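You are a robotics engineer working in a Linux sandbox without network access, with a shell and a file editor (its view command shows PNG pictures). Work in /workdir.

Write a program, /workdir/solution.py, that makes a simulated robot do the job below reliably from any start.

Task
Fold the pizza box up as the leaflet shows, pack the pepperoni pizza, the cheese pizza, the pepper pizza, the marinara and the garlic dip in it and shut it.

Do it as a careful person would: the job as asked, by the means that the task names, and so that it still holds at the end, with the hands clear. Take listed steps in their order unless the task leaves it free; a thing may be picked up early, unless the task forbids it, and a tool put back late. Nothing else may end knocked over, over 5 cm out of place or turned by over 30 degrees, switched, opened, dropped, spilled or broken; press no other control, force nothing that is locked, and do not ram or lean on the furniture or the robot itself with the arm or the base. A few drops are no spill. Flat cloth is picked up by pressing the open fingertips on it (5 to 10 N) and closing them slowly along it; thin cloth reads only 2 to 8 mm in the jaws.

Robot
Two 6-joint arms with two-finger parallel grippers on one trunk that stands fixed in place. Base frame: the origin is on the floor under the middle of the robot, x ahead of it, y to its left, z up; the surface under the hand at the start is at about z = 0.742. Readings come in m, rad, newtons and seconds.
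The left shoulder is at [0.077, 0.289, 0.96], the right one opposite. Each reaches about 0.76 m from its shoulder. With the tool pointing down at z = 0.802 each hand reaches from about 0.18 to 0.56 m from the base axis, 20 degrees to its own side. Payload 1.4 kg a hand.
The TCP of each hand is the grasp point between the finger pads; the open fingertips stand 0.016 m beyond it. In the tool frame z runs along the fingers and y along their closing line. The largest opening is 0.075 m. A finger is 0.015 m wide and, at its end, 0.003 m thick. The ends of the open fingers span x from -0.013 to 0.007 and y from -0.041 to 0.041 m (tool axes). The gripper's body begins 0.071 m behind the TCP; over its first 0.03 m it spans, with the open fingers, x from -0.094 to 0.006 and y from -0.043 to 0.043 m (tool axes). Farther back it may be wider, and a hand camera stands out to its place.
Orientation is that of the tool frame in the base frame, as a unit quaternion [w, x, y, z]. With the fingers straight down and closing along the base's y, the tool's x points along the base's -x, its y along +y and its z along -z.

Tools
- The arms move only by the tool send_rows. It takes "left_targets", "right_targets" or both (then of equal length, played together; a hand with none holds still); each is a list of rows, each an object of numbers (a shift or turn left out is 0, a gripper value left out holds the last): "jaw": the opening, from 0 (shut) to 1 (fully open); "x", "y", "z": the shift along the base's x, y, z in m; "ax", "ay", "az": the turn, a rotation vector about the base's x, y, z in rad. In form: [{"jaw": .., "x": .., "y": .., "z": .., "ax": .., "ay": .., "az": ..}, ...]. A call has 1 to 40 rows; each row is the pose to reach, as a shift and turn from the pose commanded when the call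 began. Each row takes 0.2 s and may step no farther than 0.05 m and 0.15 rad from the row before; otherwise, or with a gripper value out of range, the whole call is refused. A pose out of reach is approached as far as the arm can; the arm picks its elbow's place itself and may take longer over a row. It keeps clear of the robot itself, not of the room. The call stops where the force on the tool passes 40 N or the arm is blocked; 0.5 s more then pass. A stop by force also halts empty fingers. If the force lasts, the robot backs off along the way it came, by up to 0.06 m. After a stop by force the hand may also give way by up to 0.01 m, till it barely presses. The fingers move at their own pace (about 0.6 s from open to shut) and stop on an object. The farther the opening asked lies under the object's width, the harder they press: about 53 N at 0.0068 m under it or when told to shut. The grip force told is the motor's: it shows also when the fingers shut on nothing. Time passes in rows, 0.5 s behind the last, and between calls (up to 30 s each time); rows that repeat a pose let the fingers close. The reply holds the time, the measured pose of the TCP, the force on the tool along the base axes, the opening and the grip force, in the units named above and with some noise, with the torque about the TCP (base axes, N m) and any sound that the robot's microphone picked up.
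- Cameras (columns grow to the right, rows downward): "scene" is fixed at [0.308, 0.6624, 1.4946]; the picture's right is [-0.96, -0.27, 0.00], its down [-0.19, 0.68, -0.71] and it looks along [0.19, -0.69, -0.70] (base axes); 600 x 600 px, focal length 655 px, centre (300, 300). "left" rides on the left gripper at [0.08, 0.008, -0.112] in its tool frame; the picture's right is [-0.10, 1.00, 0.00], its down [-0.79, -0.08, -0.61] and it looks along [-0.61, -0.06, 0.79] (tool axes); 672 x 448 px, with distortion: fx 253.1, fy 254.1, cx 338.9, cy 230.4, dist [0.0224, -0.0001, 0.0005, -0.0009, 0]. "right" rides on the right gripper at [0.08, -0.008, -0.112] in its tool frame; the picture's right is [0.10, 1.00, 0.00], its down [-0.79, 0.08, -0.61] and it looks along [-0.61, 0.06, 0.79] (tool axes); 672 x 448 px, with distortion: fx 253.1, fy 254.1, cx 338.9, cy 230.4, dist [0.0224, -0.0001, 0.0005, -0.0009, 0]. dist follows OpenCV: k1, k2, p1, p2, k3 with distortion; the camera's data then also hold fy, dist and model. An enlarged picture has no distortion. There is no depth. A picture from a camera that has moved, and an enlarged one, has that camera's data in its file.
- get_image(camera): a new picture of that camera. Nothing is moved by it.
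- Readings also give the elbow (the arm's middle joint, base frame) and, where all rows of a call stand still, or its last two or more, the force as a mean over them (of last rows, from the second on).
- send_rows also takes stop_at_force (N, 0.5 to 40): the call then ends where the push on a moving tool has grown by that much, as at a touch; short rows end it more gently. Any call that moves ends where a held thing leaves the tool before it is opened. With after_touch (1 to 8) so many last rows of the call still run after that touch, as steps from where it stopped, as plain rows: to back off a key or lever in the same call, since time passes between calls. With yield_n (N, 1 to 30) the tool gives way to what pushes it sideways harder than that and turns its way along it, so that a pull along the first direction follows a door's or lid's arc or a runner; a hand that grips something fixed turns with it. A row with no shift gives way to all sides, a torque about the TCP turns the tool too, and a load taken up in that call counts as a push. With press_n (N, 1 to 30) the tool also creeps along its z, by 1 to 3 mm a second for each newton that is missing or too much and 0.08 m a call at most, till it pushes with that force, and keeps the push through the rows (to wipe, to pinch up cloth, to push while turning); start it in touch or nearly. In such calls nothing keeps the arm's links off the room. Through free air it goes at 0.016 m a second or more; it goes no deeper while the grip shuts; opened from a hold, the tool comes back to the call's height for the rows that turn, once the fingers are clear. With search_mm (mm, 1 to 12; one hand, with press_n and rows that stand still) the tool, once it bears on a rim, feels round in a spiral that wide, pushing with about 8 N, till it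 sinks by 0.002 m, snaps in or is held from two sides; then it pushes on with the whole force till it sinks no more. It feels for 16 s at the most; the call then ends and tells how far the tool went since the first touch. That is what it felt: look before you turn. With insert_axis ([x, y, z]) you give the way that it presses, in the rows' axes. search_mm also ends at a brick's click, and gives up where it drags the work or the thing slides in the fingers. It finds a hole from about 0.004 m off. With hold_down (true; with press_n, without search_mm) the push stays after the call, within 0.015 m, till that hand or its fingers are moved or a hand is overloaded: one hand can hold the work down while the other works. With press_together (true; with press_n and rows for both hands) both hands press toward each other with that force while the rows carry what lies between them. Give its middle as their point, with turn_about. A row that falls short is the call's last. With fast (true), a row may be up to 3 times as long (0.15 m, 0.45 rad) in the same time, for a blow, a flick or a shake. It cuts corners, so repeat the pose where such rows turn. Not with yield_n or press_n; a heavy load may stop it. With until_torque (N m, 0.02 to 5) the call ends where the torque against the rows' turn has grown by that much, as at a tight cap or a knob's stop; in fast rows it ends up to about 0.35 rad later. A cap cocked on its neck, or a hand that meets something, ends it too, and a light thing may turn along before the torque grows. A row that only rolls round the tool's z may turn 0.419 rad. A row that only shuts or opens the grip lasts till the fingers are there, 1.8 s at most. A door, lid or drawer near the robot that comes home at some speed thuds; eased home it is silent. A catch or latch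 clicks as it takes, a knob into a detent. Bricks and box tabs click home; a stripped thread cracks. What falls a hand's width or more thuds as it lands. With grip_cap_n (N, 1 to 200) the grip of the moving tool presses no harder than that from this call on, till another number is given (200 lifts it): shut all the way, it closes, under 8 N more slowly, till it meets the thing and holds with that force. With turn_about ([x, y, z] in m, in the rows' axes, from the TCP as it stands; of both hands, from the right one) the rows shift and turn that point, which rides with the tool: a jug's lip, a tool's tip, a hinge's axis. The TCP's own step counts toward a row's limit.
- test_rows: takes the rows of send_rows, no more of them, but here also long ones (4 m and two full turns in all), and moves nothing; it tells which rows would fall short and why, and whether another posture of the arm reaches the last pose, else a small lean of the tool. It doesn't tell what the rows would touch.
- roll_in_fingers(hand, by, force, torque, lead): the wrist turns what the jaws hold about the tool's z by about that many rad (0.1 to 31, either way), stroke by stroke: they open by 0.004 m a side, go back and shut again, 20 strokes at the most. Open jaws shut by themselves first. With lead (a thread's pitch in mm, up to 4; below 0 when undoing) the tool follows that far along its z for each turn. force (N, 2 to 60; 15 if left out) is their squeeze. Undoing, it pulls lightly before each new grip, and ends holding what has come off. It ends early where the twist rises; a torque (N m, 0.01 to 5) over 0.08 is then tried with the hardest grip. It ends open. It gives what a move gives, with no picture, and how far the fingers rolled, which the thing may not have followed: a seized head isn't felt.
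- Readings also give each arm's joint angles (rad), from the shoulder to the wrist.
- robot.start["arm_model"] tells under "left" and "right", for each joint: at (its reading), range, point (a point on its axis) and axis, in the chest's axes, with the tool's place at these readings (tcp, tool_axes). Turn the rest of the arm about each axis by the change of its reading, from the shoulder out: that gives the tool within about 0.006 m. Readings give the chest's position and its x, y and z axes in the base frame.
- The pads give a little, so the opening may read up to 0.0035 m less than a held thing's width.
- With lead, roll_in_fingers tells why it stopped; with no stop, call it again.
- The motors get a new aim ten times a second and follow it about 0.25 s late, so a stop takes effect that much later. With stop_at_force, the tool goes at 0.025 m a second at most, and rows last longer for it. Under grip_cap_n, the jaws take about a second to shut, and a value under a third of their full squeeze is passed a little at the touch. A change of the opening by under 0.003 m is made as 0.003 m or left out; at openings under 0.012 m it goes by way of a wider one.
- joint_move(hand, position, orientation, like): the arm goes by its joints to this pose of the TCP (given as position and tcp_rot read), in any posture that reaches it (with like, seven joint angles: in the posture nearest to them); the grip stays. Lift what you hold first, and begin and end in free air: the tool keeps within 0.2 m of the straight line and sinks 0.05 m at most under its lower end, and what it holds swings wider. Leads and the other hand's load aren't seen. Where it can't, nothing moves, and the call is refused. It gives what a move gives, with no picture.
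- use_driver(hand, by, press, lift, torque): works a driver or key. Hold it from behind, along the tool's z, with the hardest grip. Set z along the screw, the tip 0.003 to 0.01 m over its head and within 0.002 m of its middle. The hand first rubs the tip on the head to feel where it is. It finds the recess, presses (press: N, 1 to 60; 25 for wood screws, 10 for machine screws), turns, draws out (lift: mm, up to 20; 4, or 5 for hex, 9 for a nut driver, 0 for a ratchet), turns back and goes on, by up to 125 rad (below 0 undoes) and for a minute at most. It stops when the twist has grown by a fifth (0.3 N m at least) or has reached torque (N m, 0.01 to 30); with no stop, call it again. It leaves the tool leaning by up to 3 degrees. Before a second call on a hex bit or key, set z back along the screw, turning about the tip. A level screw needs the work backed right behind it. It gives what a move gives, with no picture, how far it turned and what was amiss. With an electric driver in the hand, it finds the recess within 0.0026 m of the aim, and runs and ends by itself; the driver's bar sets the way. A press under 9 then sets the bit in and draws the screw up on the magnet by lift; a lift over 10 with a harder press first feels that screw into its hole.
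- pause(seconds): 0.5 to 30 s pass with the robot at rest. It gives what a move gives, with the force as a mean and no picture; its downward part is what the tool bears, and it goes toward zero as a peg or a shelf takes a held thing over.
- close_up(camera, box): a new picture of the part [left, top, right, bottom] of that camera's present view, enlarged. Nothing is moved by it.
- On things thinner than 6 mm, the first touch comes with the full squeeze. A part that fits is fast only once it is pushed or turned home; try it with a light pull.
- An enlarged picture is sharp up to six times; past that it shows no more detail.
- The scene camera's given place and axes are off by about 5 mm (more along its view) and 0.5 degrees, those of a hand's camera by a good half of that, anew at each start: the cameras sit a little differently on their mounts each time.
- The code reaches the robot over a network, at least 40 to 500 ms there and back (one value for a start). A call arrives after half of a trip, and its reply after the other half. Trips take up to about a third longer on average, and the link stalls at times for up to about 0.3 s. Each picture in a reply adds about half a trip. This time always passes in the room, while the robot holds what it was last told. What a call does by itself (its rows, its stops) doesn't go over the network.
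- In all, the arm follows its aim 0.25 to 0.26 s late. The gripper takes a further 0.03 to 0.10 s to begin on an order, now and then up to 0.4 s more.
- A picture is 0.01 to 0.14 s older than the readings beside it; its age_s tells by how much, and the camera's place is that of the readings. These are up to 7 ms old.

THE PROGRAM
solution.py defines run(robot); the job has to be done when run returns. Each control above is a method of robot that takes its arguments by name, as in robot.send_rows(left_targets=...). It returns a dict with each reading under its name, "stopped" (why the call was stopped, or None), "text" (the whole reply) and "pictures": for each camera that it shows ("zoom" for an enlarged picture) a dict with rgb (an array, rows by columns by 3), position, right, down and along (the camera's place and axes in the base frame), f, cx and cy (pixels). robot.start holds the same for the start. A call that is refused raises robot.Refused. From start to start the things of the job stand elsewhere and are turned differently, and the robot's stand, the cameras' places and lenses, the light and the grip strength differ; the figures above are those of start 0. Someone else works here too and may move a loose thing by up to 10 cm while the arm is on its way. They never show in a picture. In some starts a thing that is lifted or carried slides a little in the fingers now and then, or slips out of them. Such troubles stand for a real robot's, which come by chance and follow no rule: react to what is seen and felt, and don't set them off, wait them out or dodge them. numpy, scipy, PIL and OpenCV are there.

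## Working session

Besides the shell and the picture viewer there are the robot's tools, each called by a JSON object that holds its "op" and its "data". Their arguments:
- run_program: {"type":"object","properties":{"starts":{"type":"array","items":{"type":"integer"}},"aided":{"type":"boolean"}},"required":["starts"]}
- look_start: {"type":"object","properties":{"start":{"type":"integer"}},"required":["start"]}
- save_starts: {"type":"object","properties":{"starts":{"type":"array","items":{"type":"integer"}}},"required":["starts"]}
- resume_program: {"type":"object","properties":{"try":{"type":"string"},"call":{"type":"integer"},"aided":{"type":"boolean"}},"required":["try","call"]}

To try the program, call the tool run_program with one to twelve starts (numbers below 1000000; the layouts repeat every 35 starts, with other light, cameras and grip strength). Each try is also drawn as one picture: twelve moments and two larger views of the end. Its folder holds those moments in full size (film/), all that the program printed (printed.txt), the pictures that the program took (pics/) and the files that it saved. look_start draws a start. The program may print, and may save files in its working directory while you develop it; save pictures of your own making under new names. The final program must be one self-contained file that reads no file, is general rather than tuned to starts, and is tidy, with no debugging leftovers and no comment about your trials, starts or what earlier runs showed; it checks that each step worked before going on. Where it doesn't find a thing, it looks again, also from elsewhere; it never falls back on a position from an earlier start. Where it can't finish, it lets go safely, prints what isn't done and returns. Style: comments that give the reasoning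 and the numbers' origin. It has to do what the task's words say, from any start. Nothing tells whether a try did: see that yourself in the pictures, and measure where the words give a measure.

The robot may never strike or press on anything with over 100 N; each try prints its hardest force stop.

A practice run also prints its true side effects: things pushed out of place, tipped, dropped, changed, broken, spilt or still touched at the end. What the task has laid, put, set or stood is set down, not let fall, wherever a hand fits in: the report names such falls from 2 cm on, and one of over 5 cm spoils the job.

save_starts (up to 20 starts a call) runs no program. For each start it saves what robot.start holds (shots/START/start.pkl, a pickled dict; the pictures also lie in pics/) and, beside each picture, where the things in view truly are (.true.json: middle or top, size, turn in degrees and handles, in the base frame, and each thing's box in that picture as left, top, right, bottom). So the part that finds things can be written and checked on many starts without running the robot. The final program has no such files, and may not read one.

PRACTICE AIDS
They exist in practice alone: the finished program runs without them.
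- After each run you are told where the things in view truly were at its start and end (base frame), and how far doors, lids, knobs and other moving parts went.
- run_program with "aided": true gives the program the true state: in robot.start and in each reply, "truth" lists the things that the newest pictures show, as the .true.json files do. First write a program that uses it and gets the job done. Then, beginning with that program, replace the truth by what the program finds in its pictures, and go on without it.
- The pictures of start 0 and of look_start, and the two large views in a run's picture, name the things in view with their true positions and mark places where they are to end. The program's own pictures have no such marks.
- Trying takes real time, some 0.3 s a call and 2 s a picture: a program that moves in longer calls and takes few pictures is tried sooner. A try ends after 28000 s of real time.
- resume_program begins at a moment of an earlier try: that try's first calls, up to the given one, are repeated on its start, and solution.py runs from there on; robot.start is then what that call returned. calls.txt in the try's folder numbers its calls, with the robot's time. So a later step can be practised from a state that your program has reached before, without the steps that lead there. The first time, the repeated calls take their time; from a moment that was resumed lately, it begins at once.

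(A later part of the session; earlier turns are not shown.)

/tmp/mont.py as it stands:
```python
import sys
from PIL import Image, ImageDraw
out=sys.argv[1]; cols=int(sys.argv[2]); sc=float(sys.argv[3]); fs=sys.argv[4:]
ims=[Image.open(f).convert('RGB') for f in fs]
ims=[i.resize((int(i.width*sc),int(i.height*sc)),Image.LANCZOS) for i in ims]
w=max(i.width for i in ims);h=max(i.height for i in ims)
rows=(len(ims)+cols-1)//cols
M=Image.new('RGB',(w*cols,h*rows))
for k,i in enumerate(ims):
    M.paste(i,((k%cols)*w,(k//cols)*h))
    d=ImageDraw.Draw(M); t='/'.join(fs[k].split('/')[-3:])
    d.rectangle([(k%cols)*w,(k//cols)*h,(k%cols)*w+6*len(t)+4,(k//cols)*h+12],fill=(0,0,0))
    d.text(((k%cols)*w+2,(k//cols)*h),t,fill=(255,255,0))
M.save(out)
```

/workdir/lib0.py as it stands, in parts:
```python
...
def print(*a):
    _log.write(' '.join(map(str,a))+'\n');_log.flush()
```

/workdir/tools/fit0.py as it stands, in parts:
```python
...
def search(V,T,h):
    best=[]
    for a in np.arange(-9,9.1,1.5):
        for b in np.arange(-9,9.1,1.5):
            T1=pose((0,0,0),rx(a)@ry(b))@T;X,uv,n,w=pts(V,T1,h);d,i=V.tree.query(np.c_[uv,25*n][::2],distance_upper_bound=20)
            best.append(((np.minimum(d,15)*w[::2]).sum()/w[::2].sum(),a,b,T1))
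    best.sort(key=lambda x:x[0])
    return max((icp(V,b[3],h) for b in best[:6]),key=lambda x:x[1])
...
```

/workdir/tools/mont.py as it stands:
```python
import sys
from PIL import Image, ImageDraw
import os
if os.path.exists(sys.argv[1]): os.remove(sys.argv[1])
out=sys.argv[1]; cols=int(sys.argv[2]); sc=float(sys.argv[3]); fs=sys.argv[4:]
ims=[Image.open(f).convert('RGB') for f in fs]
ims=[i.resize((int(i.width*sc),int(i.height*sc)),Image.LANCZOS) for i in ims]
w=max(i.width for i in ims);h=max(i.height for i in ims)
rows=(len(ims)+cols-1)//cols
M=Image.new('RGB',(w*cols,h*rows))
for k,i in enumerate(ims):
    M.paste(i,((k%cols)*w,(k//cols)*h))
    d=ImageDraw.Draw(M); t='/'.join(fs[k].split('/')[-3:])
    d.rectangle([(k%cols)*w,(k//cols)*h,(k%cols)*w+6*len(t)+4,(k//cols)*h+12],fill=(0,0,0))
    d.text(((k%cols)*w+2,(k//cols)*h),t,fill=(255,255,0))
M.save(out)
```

View /workdir/runs/094_start105/film.png

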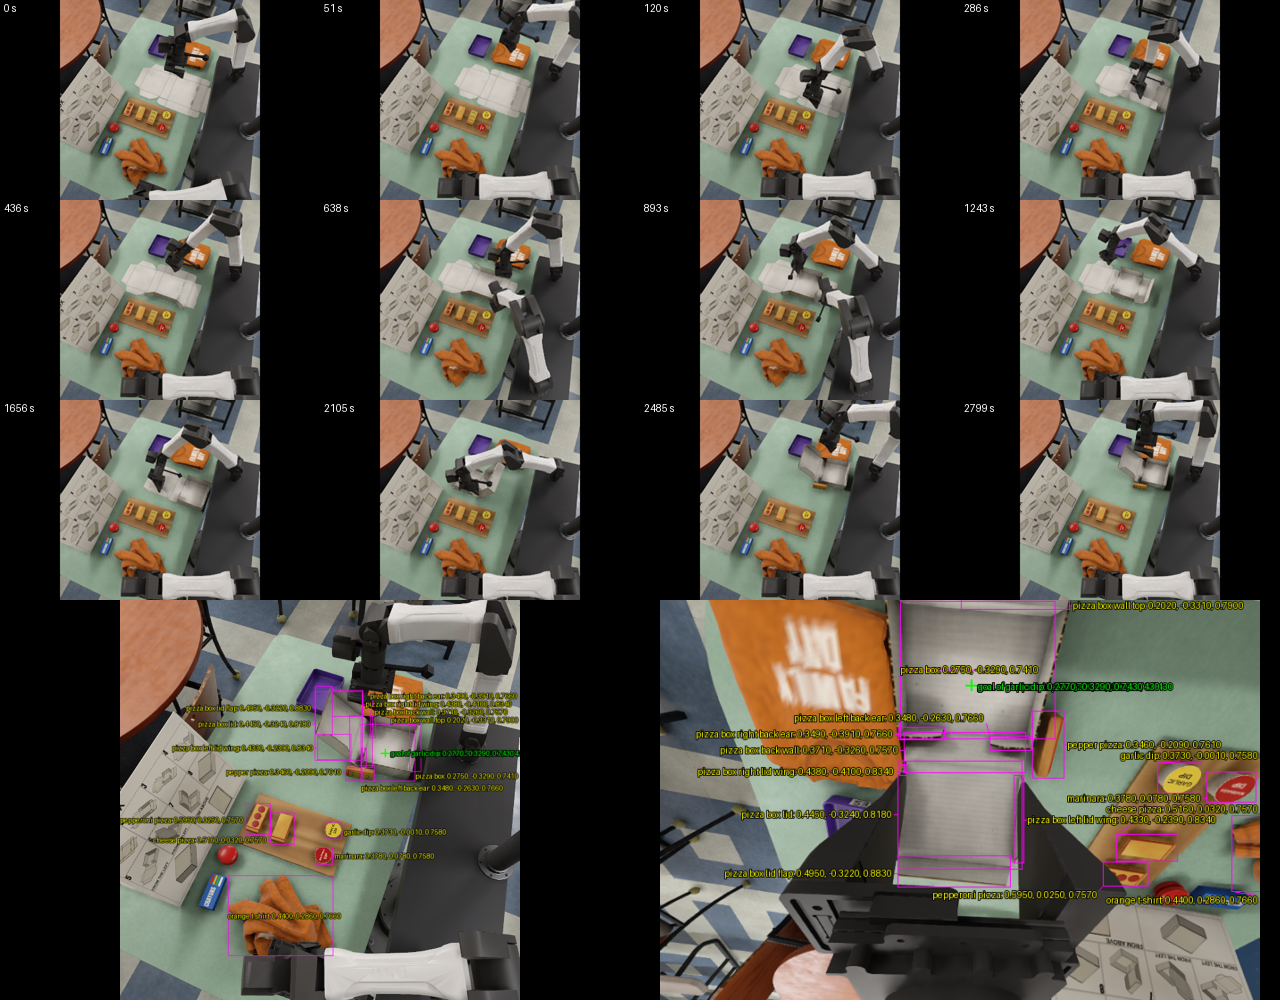

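```bash
cd /workdir && cat exp_drop.py; grep -n "MARK 1[1-5] " runs/094_start{105,124,117}/log.txt; ls runs/094_start124/*.jpg | awk -F/ '{print $3}' | grep -E "_(69|70|71|72)" | tr '\n' ' '; python3 tools/mont.py v/a.jpg 3 0.7 runs/094_start105/food_641.jpg runs/094_start105/food_645.jpg runs/094_start105/food_649.jpg runs/094_start105/food_679.jpg runs/094_start124/food_720.jpg runs/094_start124/food_722.jpg runs/094_start124/food_725.jpg runs/094_start123/food_667.jpg runs/094_start117/food_751.jpg
```

```text
_mv=Cell.move
def move(self,hand,steps,speed=120,rest=0,**k):
    if len(steps)==10 and len(steps[0].load):
        rng=_S.setdefault('rng',np.random.default_rng(int(self.lane[0,3]*100)));done=_S.setdefault('dropped',set());key=len(self.packed)
        if key not in done and not _S.get('last') and rng.random()<.4:
            done.add(key);n=int(rng.choice([1,2,3,3,4,4,5,5,6,7,8,10]));note('FORCED DROP',n);_S['last']=1
            _mv(self,hand,steps[:n],speed,1)
            s=steps[n-1]._replace(squeeze=False,gap=52);self.arms[hand].step=s
            _mv(self,hand,[s],speed,2);snap(self,r=300)
            steps=steps[n-1:]
        else: _S['last']=0
    return _mv(self,hand,steps,speed,rest,**k)
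Cell.move=move
runs/094_start105/log.txt:212:MARK 11 call 639 t 2261.50
runs/094_start124/log.txt:209:MARK 11 call 636 t 2313.00
runs/094_start124/log.txt:220:MARK 12 call 657 t 2365.90
runs/094_start124/log.txt:235:MARK 13 call 685 t 2439.10
runs/094_start117/log.txt:195:MARK 11 call 630 t 2273.80
runs/094_start117/log.txt:209:MARK 12 call 657 t 2336.30
runs/094_start117/log.txt:220:MARK 13 call 683 t 2394.30
runs/094_start117/log.txt:231:MARK 14 call 703 t 2440.90
runs/094_start117/log.txt:241:MARK 15 call 730 t 2497.90
fit_705_left.jpg fit_708_right.jpg fit_710_right.jpg fit_713_left.jpg fit_715_left.jpg fit_717_left.jpg fit_720_left.jpg fit_722_left.jpg fit_725_left.jpg fit_727_left.jpg food_693.jpg food_713.jpg food_715.jpg food_717.jpg food_718.jpg food_720.jpg food_722.jpg food_723.jpg food_725.jpg food_727.jpg food_728.jpg 
```

View /workdir/v/a.jpg

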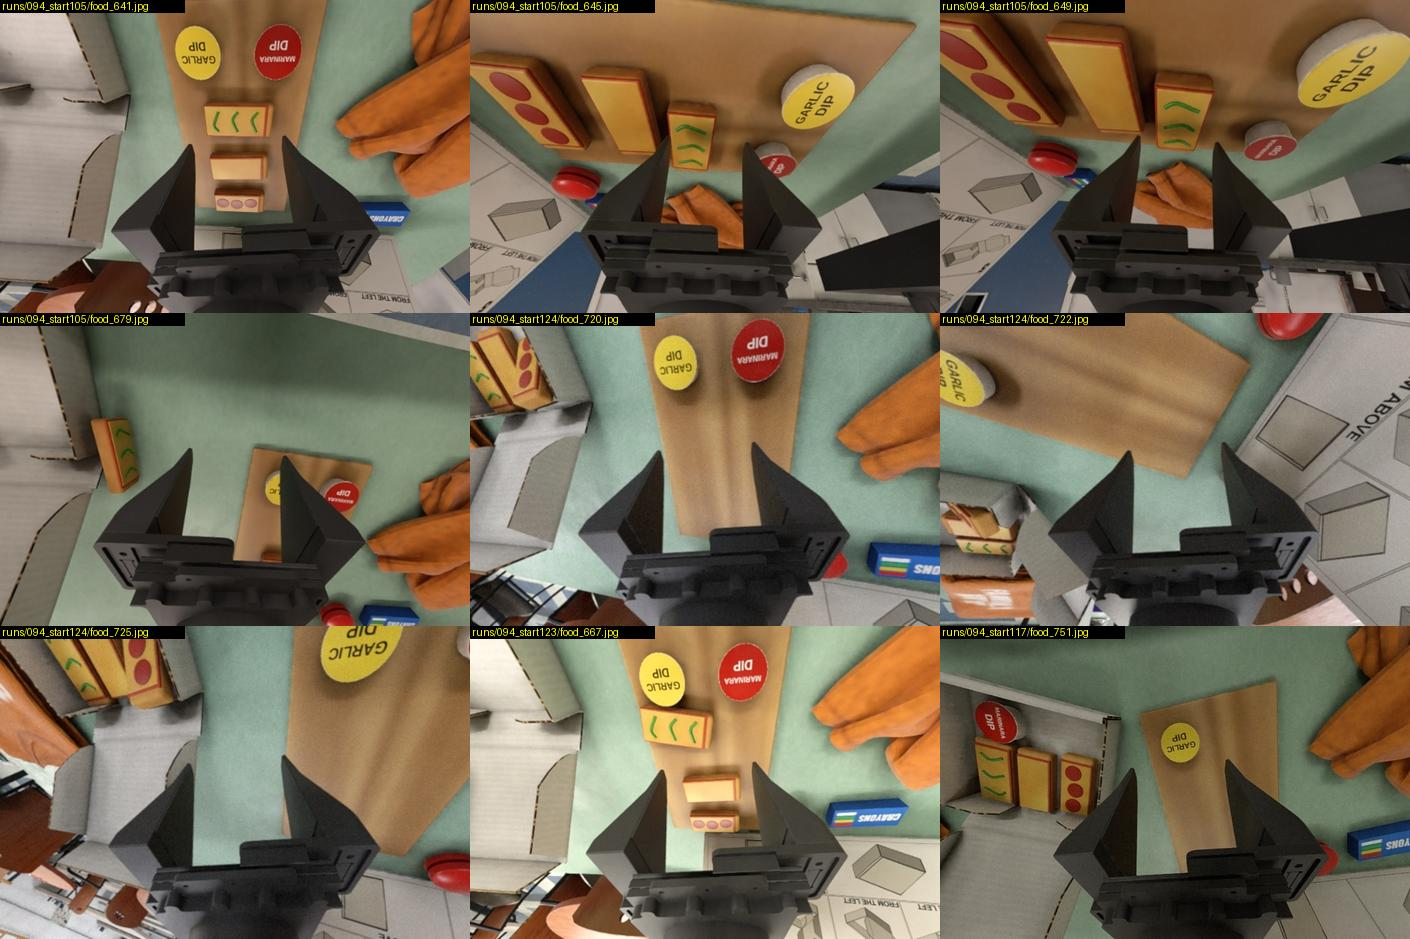

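```bash
cd /workdir && python3 - <<'E'
import pickle,glob,re,numpy as np
for r,a,b in (('094_start124',675,711),('094_start105',638,662),('094_start123',640,670),('093_start113',880,960),('093_start122',600,660)):
  print(r)
  last=None
  for f in sorted(glob.glob(f'runs/{r}/food_*.pkl')+glob.glob(f'runs/{r}/look_*.pkl'),key=lambda f:int(re.search(r'_(\d+)_',f.split('/')[-1])[1])):
    n=int(re.search(r'_(\d+)_',f.split('/')[-1])[1])
    if a<=n<=b:
        T=pickle.load(open(f,'rb'))[2]
        s=' '.join('%s(%.0f %.0f %.0f y%.0f)'%(k[:7],*np.array(T[k]['centre'])*1000,T[k]['yaw']) for k in('pizza box','pepper pizza','cheese pizza','pepperoni pizza') if k in T)
        if s!=last: print(' ',n,s)
        last=s
E
tools/lg 094_start124 11 13 | cut -c1-200; cat src/04_solids.py
```

```text
094_start124
  675 pizza b(306 -52 741 y-84) pepper (339 -102 752 y-175) cheese (317 -45 816 y6) peppero(563 230 757 y-88)
  684 pizza b(306 -53 741 y-84) pepper (340 -106 752 y-173) cheese (329 -56 752 y6) peppero(563 230 757 y-88)
  705 pizza b(306 -54 741 y-85) pepper (340 -107 752 y-174) cheese (330 -57 752 y5) peppero(337 11 774 y-169)
094_start105
  638 pizza b(326 -191 741 y-96) pepper (447 34 757 y-94) cheese (521 29 757 y-91) peppero(595 25 757 y-93)
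  645 pizza b(326 -191 741 y-96) pepper (467 57 757 y-94) cheese (521 29 757 y-91) peppero(595 25 757 y-93)
  659 pizza b(275 -329 741 y-88) pepper (346 -209 761 y-175) cheese (516 32 757 y-91) peppero(595 25 757 y-93)
094_start123
  643 pizza b(321 -207 736 y-94) pepper (446 43 751 y-91) cheese (520 42 751 y-88) peppero(594 42 751 y-90)
  662 pizza b(321 -207 736 y-94) pepper (424 7 751 y-101) cheese (520 42 751 y-88) peppero(594 42 751 y-90)
093_start113
  881 pizza b(377 -193 733 y-109) pepper (389 -253 743 y161) cheese (460 54 748 y-89) peppero(534 52 748 y-91)
  885 pizza b(377 -193 733 y-109) pepper (389 -253 743 y161) cheese (390 67 748 y-87) peppero(534 52 748 y-91)
  895 pizza b(377 -193 733 y-109) pepper (389 -253 743 y161) cheese (390 -192 801 y162) peppero(534 52 748 y-91)
  903 pizza b(378 -194 733 y-109) pepper (389 -254 743 y161) cheese (410 -208 745 y161) peppero(534 52 748 y-91)
  924 pizza b(378 -194 733 y-109) pepper (389 -254 743 y161) cheese (410 -208 745 y161) peppero(536 52 748 y-90)
  937 pizza b(378 -194 733 y-109) pepper (389 -254 743 y161) cheese (410 -208 745 y161) peppero(465 54 748 y-90)
  950 pizza b(378 -194 733 y-109) pepper (389 -254 743 y161) cheese (410 -208 745 y161) peppero(404 -147 806 y161)
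  956 pizza b(378 -193 733 y-109) pepper (389 -254 743 y161) cheese (411 -208 745 y161) peppero(423 -156 743 y161)
093_start122
  607 pizza b(312 -84 747 y-86) pepper (493 160 763 y-78) cheese (570 162 763 y-87) peppero(644 163 763 y-89)
  623 pizza b(309 -104 747 y-94) pepper (320 -124 821 y4) cheese (570 162 763 y-87) peppero(644 163 763 y-89)
  625 pizza b(309 -104 747 y-94) pepper (316 -145 821 y-5) cheese (570 162 763 y-87) peppero(644 163 763 y-89)
  632 pizza b(308 -108 747 y-94) pepper (331 -160 758 y-5) cheese (570 162 763 y-87) peppero(644 163 763 y-89)
  645 pizza b(357 -66 747 y-110) pepper (366 -123 758 y-21) cheese (570 162 763 y-87) peppero(644 163 763 y-89)
  653 pizza b(357 -66 747 y-110) pepper (366 -123 758 y-21) cheese (372 -65 823 y-26) peppero(644 163 763 y-89)
 food 638l cheese1.11d(-6 -1 2) garlic1.12d(-6 0 3) marinar1.12d(-7 -1 -0) pepper1.12d(-6 -1 3)
chose left 1.2 pack_path (180 15 0) None
 food 643l cheese1.11d(-6 -1 3) garlic1.12d(-5 -0 1) pepper1.10d(-5 -1 2) peppero1.07d(-7 -2 4)
#645 around l tip [135.8 264.8 15.8] err [-0.8 -0.1 1.2] rot [0.1 0.2 -0.4] F [-0.1 0.5 1.2] gap 62.1/0.0 
#646 held l tip [135.4 265.8 14.4] err [-1.3 0.9 -0.2] rot [0.1 0.2 -0.3] F [0. 0.4 -0.4] gap 36.9/3.9 
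 look 648_left q=0.90/0.90rbe 
#651 down l tip [28.2 -52.6 8.5] err [-0.5 1.4 5.1] rot [-0.1 -0. -0.1] F [-1.6 1.2 3.4] gap 36.9/3.9 T rbe=90
 look 656_right q=0.91 T inner=95 box=(306 -52 741 y6 t0)
 food 656r cheese1.06d(-11 -9 3) pepper1.12@(28 -53 2)y-181 peppero1.02d(-14 -11 5)
JOB pack the pepper pizza #0 -> 7
MARK 12 call 657 t 2365.90
 look 660_left q=0.68/0.64 LOST 
 food 660l cheese1.12d(-5 -2 3) peppero1.10d(-8 -3 5)
chose left 0.9 pack_path (180 8 0) None
 food 663l garlic0.91 marinar1.12d(-6 2 -1) peppero1.09d(-6 -0 4)
 look 666_left q=0.63/0.73/0.73lf LOST 
 food 666l cheese1.00d(-5 -2 1) peppero1.10d(-5 -3 2)
chose left 0.9 pack_path (0 8 0) None
 food 669l cheese1.10d(-6 -2 2) marinar1.12d(-6 -1 -0) peppero1.05d(-6 -3 2)
#672 around l tip [160.4 300.5 12.9] err [-1. -0.7 -0. ] rot [-0.3 0.1 -0.1] F [-0.3 -0.4 0.4] gap 60.0/0.1 
#673 held l tip [159.6 300.8 12.2] err [-1.9 -0.4 -0.8] rot [-0.3 0.2 -0.1] F [0.1 0.1 2.8] gap 36.3/4.8 
#679 down l tip [24.6 -5.7 5.7] err [-2.8 1.3 2.9] rot [-0. -0.3 0.1] F [0.2 0.3 1.5] gap 36.3/4.5 T back=41
 look 684_right q=0.91 T box=(306 -53 741 y6 t0)
 food 684r cheese1.12@(23 -5 2)y0 garlic1.12d(-8 -2 -1) pepper1.12@(28 -56 2)y-179
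JOB pack the cheese pizza #0 -> 11

# ---------------------------------------------------------------------------------------------
# Convex solids, to tell what a camera can see and what a hand would meet.
# ---------------------------------------------------------------------------------------------

def solid(corners):
    """The planes (n, d) of the corners' hull: n . x + d < 0 inside."""
    return np.unique(ConvexHull(corners).equations.round(5), axis=0)


def lofted(*layers):
    """Corners in the tool frame, from layers (height over the fingertips, x from, to, y from, to)."""
    return np.array([(x, y, TIP[2] - h) for h, x0, x1, y0, y1 in layers for x in (x0, x1) for y in (y0, y1)])


# The gripper as measured in pictures from the side. A finger is a triangular plate: its edge on
# the camera's side is straight, the other slants at 45 degrees.
FINGER_PARTS = [lofted((0, -4.5, 6.5, 0, 2.2), (28, -32, 7, 0, 6.8)),
                lofted((28, -32, 7, 0, 6.8), (55, -62, 7, 1, 18.5)),
                lofted((55, -62, 7, 1, 18.5), (66, -94, 7, 2, 23.5), (83, -94, 7, 2, 23.5))]
HAND_PARTS = [lofted((77, -94, 7, -43, 43), (105, -94, 7, -43, 43)),
              lofted((105, -72, -16, -28, 28), (210, -72, -16, -28, 28)),
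              lofted((133, -16, 75, -12, 12), (143, -16, 75, -12, 12)),
              lofted((123, 72, 100, -20, 20), (153, 72, 100, -20, 20))]
FINGER_SOLIDS = {s: [solid(part * [1, s, 1]) for part in FINGER_PARTS] for s in (1, -1)}
HAND_SOLIDS = [solid(part) for part in HAND_PARTS]
PANEL_SOLIDS = [solid([(x, y, z) for x, y in panel[3] for z in (-CARD / 2, CARD / 2)]) for panel in PANELS.values()]


def wireframe(parts, spacing=14):
    """Points along the edges of eight-cornered parts."""
    return np.unique(np.vstack([np.linspace(part[i], part[i | bit], 2 + int(np.linalg.norm(part[i] - part[i | bit]) / spacing))
                                for part in parts for i in range(8) for bit in (1, 2, 4)]).round(2), axis=0)


FINGER_POINTS, HAND_POINTS = wireframe(FINGER_PARTS), wireframe(HAND_PARTS, 25)
SHUT_FINGERS = wireframe([part * (1, s, 1) for part in FINGER_PARTS for s in (1, -1)], 3)


@lru_cache(100)
def hand_points(gap):
    finger = FINGER_POINTS + (0, gap / 2, 0)
    return np.r_[finger, finger * (1, -1, 1), HAND_POINTS]


def block(low, high):
    return np.c_[np.r_[np.eye(3), -np.eye(3)], np.r_[-np.asarray(high, float), low]]


def hand_solids(tool, gap, with_camera=True):
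    """(pose, planes) of a gripper's parts."""
    parts = [(tool @ pose((0, s * gap / 2, 0)), planes) for s in (1, -1) for planes in FINGER_SOLIDS[s]]
    return parts + [(tool, planes) for planes in HAND_SOLIDS[:4 if with_camera else 2]]


def link_solids(points, axes):
    """(pose, planes) of square beams round an arm's links and its wrist motor."""
    wrist = points[5] + axes[5] * ((points[4] - points[5]) @ axes[5])
    parts = []
    for first, last, across in ((points[1], points[2], axes[1]), (points[2], points[3], axes[1]),
                                (points[3], wrist, axes[1]), (wrist, wrist + 60 * unit(points[4] - wrist), axes[1])):
        along = unit(last - first)
        frame = pose(first, np.c_[along, across, np.cross(along, across)])
        parts.append((frame, block((-40, -42, -42), (np.linalg.norm(last - first) + 40, 42, 42))))
    return parts


def hides(frame, planes, eye, points, margin):
    """Which of the lines from the eye to the points pass through a solid grown by a margin."""
    normals = planes[:, :3] @ frame[:3, :3].T
    gap = (eye - frame[:3, 3]) @ normals.T + planes[:, 3] - margin
    rate = (points - eye) @ normals.T
    crossing = -gap / np.where(np.abs(rate) < 1e-9, 1e-9, rate)
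    enter = np.where(rate <= -1e-9, crossing, 0).max(1, initial=0)
    leave = np.where(rate > -1e-9, crossing, 1).min(1, initial=1)
    return enter < leave


def distance_to(solids):
    """A function that tells how near any of its points comes to any of the (pose, planes)."""
    most = max(len(planes) for _, planes in solids)
    table = np.empty((most, len(solids), 4), np.float32)
    for number, (frame, planes) in enumerate(solids):
        table[:len(planes), number] = planes @ inverse(frame)
        table[len(planes):, number] = table[0, number]
    normals, offsets = table[..., :3].reshape(-1, 3), table[..., 3].reshape(-1, 1)
    return lambda points: float((normals @ np.float32(points.T) + offsets).reshape(most, -1).max(0).min())
```

```bash
cd /workdir
cat src/01_geom.py src/05_view.py src/07_find.py; grep -n "def from_above" -A14 src/*.py | head -30
```

```text
import cmath
import contextlib
import heapq
import itertools
import math
import re
from collections import namedtuple
from functools import lru_cache, partial

import cv2
import numpy as np
from scipy.ndimage import gaussian_filter1d, map_coordinates
from scipy.spatial import ConvexHull, cKDTree
from scipy.spatial.transform import Rotation

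# Lengths are in millimetres and angles in degrees throughout, except for joint angles and
# rotation vectors (rad). Poses are 4 x 4 matrices. Only the calls to the robot use metres.

HANDS = ("left", "right")
IDENTITY = np.eye(4)


def turn(vector):
    """The matrix of a rotation vector."""
    x, y, z = map(float, vector)
    angle = math.hypot(x, y, z) or 1e-12
    c, s, t = math.cos(angle), math.sin(angle) / angle, (1 - math.cos(angle)) / angle ** 2
    return np.array([[c + t * x * x, t * x * y - s * z, t * x * z + s * y],
                     [t * x * y + s * z, c + t * y * y, t * y * z - s * x],
                     [t * x * z - s * y, t * y * z + s * x, c + t * z * z]])


def rotvec(matrix):
    return Rotation.from_matrix(matrix).as_rotvec()


def rx(degrees):
    return turn([math.radians(degrees), 0, 0])


def ry(degrees):
    return turn([0, math.radians(degrees), 0])


def rz(degrees):
    return turn([0, 0, math.radians(degrees)])


def sin(degrees):
    return math.sin(math.radians(degrees))


def cos(degrees):
    return math.cos(math.radians(degrees))


def yaw_of(matrix):
    return math.degrees(math.atan2(matrix[1, 0], matrix[0, 0]))


def unit(vector):
    vector = np.asarray(vector, float)
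    return vector / np.maximum(np.linalg.norm(vector, axis=-1, keepdims=True), 1e-9)


def pose(position=(0, 0, 0), rotation=np.eye(3)):
    matrix = IDENTITY.copy()
    matrix[:3, :3], matrix[:3, 3] = rotation, position
    return matrix


def inverse(matrix):
    return pose(-matrix[:3, 3] @ matrix[:3, :3], matrix[:3, :3].T)


def apply(matrix, points):
    return np.asarray(points, float) @ matrix[:3, :3].T + matrix[:3, 3]


def about(point, vector):
    """The turn by a rotation vector about an axis through a point."""
    rotation = turn(vector)
    return pose(point - rotation @ point, rotation)


def between(first, last, share):
    swing = rotvec(last[:3, :3] @ first[:3, :3].T)
    return pose(first[:3, 3] + share * (last[:3, 3] - first[:3, 3]), turn(share * swing) @ first[:3, :3])


def read_pose(reading, hand):
    w, x, y, z = reading[hand + "_tcp_rot"]
    return pose(1000 * np.array(reading[hand + "_position"]), Rotation.from_quat([x, y, z, w]).as_matrix())


# ---------------------------------------------------------------------------------------------
# Pictures.
# ---------------------------------------------------------------------------------------------

class View:
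    """A picture with its lens, its stated pose and its edges."""

    NORMAL_WEIGHT = 20.0    # a radian between two edges counts as so many pixels

    def __init__(self, camera, picture):
        self.camera = camera
        self.rgb = np.asarray(picture["rgb"])
        self.size = np.array(self.rgb.shape[1::-1])
        self.focal = np.array([picture["f"], picture.get("fy", picture["f"])])
        self.centre = np.array([picture["cx"], picture["cy"]]) - 0.5
        self.distortion = picture.get("dist", [0] * 5)
        axes = np.c_[picture["right"], picture["down"], picture["along"]]
        self.stated = pose(1000 * np.array(picture["position"]), turn(rotvec(axes)))
        self.find_edges()

    def project(self, points):
        """Pixels of points in the camera's frame."""
        flat = points[..., :2] / np.maximum(points[..., 2:], 1)
        radius2 = np.minimum(np.sum(flat ** 2, -1, keepdims=True), 4)
        k1, k2, p1, p2, _ = self.distortion
        skew = np.array([p2, p1])
        bent = flat * (1 + k1 * radius2 + k2 * radius2 ** 2 + 2 * (flat @ skew)[..., None]) + radius2 * skew
        return bent * self.focal + self.centre

    def within(self, pixels, margin=3):
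        return np.all((pixels > margin) & (pixels < self.size - 1 - margin), -1)

    def find_edges(self):
        """Edges with normals that point off the card.

        The darkest colour channel, less a multiple of the excess of green, is high on white card and low on
        the table, on the card's brown cut faces and on anything coloured.
        """
        image = cv2.GaussianBlur(self.rgb.astype(np.float32), (0, 0), 0.8)
        green = np.maximum(image[..., 1] - (image[..., 0] + image[..., 2]) / 2, 0)
        white = np.log(np.maximum(image.min(2) - 2.5 * green, 0) + 60)
        gx, gy = cv2.Sobel(white, -1, 1, 0) / 8, cv2.Sobel(white, -1, 0, 1) / 8
        rows, columns = np.nonzero(cv2.Canny(np.int16(gx * 1e4), np.int16(gy * 1e4), 120, 240, L2gradient=True))
        normals = -unit(np.c_[gx[rows, columns], gy[rows, columns]])
        pixels = np.c_[columns, rows].astype(float)
        before, peak, after = (map_coordinates(np.hypot(gx, gy), (pixels + k * normals).T[::-1], order=1,
                                               mode="nearest") for k in (-1, 0, 1))
        offset = 0.5 * (before - after) / np.minimum(before - 2 * peak + after, -1e-6)
        edges = np.c_[pixels + normals * np.clip(offset, -0.7, 0.7)[:, None], self.NORMAL_WEIGHT * normals]
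        # Shading on card stays under this slope. Stronger edges are filed a second time, far from the rest.
        strong = edges[peak > 0.06]
        self.tree = cKDTree(np.r_[np.c_[edges, np.zeros(len(edges))], np.c_[strong, np.full(len(strong), 1000)]])

    def nearest(self, pixels, normals, strong, reach):
        """Distance across to the nearest edge of like direction and strength, and whether one is in reach."""
        kind = np.broadcast_to(np.c_[self.NORMAL_WEIGHT * normals, 1000 * strong], (*pixels.shape[:-1], 3))
        distance, index = self.tree.query(np.concatenate([pixels, kind], -1), distance_upper_bound=reach)
        found = np.isfinite(distance)
        across = np.sum((self.tree.data[np.where(found, index, 0), :2] - pixels) * normals, -1)
        return np.where(found, across, 0), found

    def fingertip(self, guess):
        """The top of the dark finger that rises to about this pixel, or None."""
        half, zoom = 22, 4
        patch = cv2.getRectSubPix(self.rgb.max(2), (2 * half + 1, 2 * half + 1), tuple(map(float, guess)))
        patch = cv2.resize(patch, None, fx=zoom, fy=zoom, interpolation=cv2.INTER_CUBIC)
        dark, light = np.percentile(patch[-zoom * 3:], 10), np.percentile(patch[:zoom * half], 40)
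        _, labels = cv2.connectedComponents(np.uint8(patch < (dark + light) / 2))
        rows, columns = np.nonzero(labels == labels[-1, np.argmin(patch[-1])])
        if light < dark + 40 or rows.min() < zoom:
            return None
        top = np.array([columns[rows < rows.min() + 1.5 * zoom].mean() + 0.5, rows.min()])
        return guess + top / zoom - 0.5 - half


# ---------------------------------------------------------------------------------------------
# Finding things on the table, in pictures redrawn as seen from above.
# ---------------------------------------------------------------------------------------------

def from_above(belief, view, xs, ys, height):
    """A view's colours over a level grid (rows along x), and where the robot doesn't hide them."""
    camera, _ = belief.camera(view)
    points = np.stack([*np.meshgrid(xs, ys, indexing="ij"), np.full((len(xs), len(ys)), height)], -1)
    local = apply(inverse(camera), points)
    pixels = view.project(local).astype(np.float32)
    coarse = points[::3, ::3]
    hidden = np.zeros(coarse.shape[:2], np.uint8)
    for frame, planes in belief.robot_solids(view.camera):
        hidden |= hides(frame, planes, camera[:3, 3], coarse.reshape(-1, 3), 3).reshape(hidden.shape)
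    hidden = np.repeat(np.repeat(hidden, 3, 0), 3, 1)[:len(xs), :len(ys)]
    colours = cv2.remap(view.rgb, pixels, None, cv2.INTER_LINEAR).astype(np.float32)
    return colours, view.within(pixels) & (local[..., 2] > 25) & (hidden == 0)


def find_box(belief, view):
    """Seek the box wherever the arms could work on it, and tell whether it was found.

    It is tried where its shape, as the camera would see it, best matches what is white.
    """
    step, height = 3.0, belief["box"][2]
    xs, ys = np.arange(-70, 930, step), np.arange(-750, 550, step)
    colours, seen = from_above(belief, view, xs, ys, height)
    green = colours[..., 1] - (colours[..., 0] + colours[..., 2]) / 2
    table = seen & (green > 0.06 * colours[..., 1]) & (colours[..., 1] >= colours[..., 0])
    level = np.median(colours[table].min(1)) if table.any() else 120
    white = seen & ~table & (colours.min(2) > level) & (colours.min(2) > 0.75 * colours.max(2))
    evidence = np.float32(white) - np.float32(seen & ~white) * np.where(table, 1, 0.3).astype(np.float32)
    eye = belief.camera(view)[0][:3, 3] - belief["box"][:3]
    origin, places = np.array([90, 115]), []
    for yaw in range(-60, 61, 3):
        shape = np.zeros((215, 210), np.uint8)
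        for name, frame in panel_poses(belief.angles).items():
            corners = apply(frame, [(x, y, 0) for x, y in PANELS[name][3]]) @ rz(yaw).T
            corners = (eye + (corners - eye) * eye[2] / (eye[2] - corners[:, 2:]))[:, :2] / step + origin
            cv2.fillConvexPoly(shape, np.int32(corners[:, ::-1].round()), 1)
        # Card inside the outline and none in a band of 2 cm round it.
        template = 2 * np.float32(shape) - cv2.dilate(shape, np.ones((15, 15)))
        _, score, _, (column, row) = cv2.minMaxLoc(cv2.matchTemplate(evidence, template, cv2.TM_CCORR))
        places.append((score, xs[row + origin[0]], ys[column + origin[1]], yaw))
    state, covariance, tried = belief.state, belief.covariance, []
    for _, *place in sorted(places, reverse=True):
        if len(tried) < 3 and all(np.abs(np.subtract(place, other) * (1, 1, 2)).max() > 12 for other in tried):
            tried.append(place)
            belief.state, belief.covariance = state.copy(), covariance.copy()
            belief.state[belief.part["box"][[0, 1, 5]]] = place
            belief.box_may_slide(10)
            if belief.see_box(view, 0.7):
                return True
    belief.state, belief.covariance = state, covariance
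    return False
src/07_find.py:6:def from_above(belief, view, xs, ys, height):
src/07_find.py-7-    """A view's colours over a level grid (rows along x), and where the robot doesn't hide them."""
src/07_find.py-8-    camera, _ = belief.camera(view)
src/07_find.py-9-    points = np.stack([*np.meshgrid(xs, ys, indexing="ij"), np.full((len(xs), len(ys)), height)], -1)
src/07_find.py-10-    local = apply(inverse(camera), points)
src/07_find.py-11-    pixels = view.project(local).astype(np.float32)
src/07_find.py-12-    coarse = points[::3, ::3]
src/07_find.py-13-    hidden = np.zeros(coarse.shape[:2], np.uint8)
src/07_find.py-14-    for frame, planes in belief.robot_solids(view.camera):
src/07_find.py-15-        hidden |= hides(frame, planes, camera[:3, 3], coarse.reshape(-1, 3), 3).reshape(hidden.shape)
src/07_find.py-16-    hidden = np.repeat(np.repeat(hidden, 3, 0), 3, 1)[:len(xs), :len(ys)]
src/07_find.py-17-    colours = cv2.remap(view.rgb, pixels, None, cv2.INTER_LINEAR).astype(np.float32)
src/07_find.py-18-    return colours, view.within(pixels) & (local[..., 2] > 25) & (hidden == 0)
src/07_find.py-19-
src/07_find.py-20-
```

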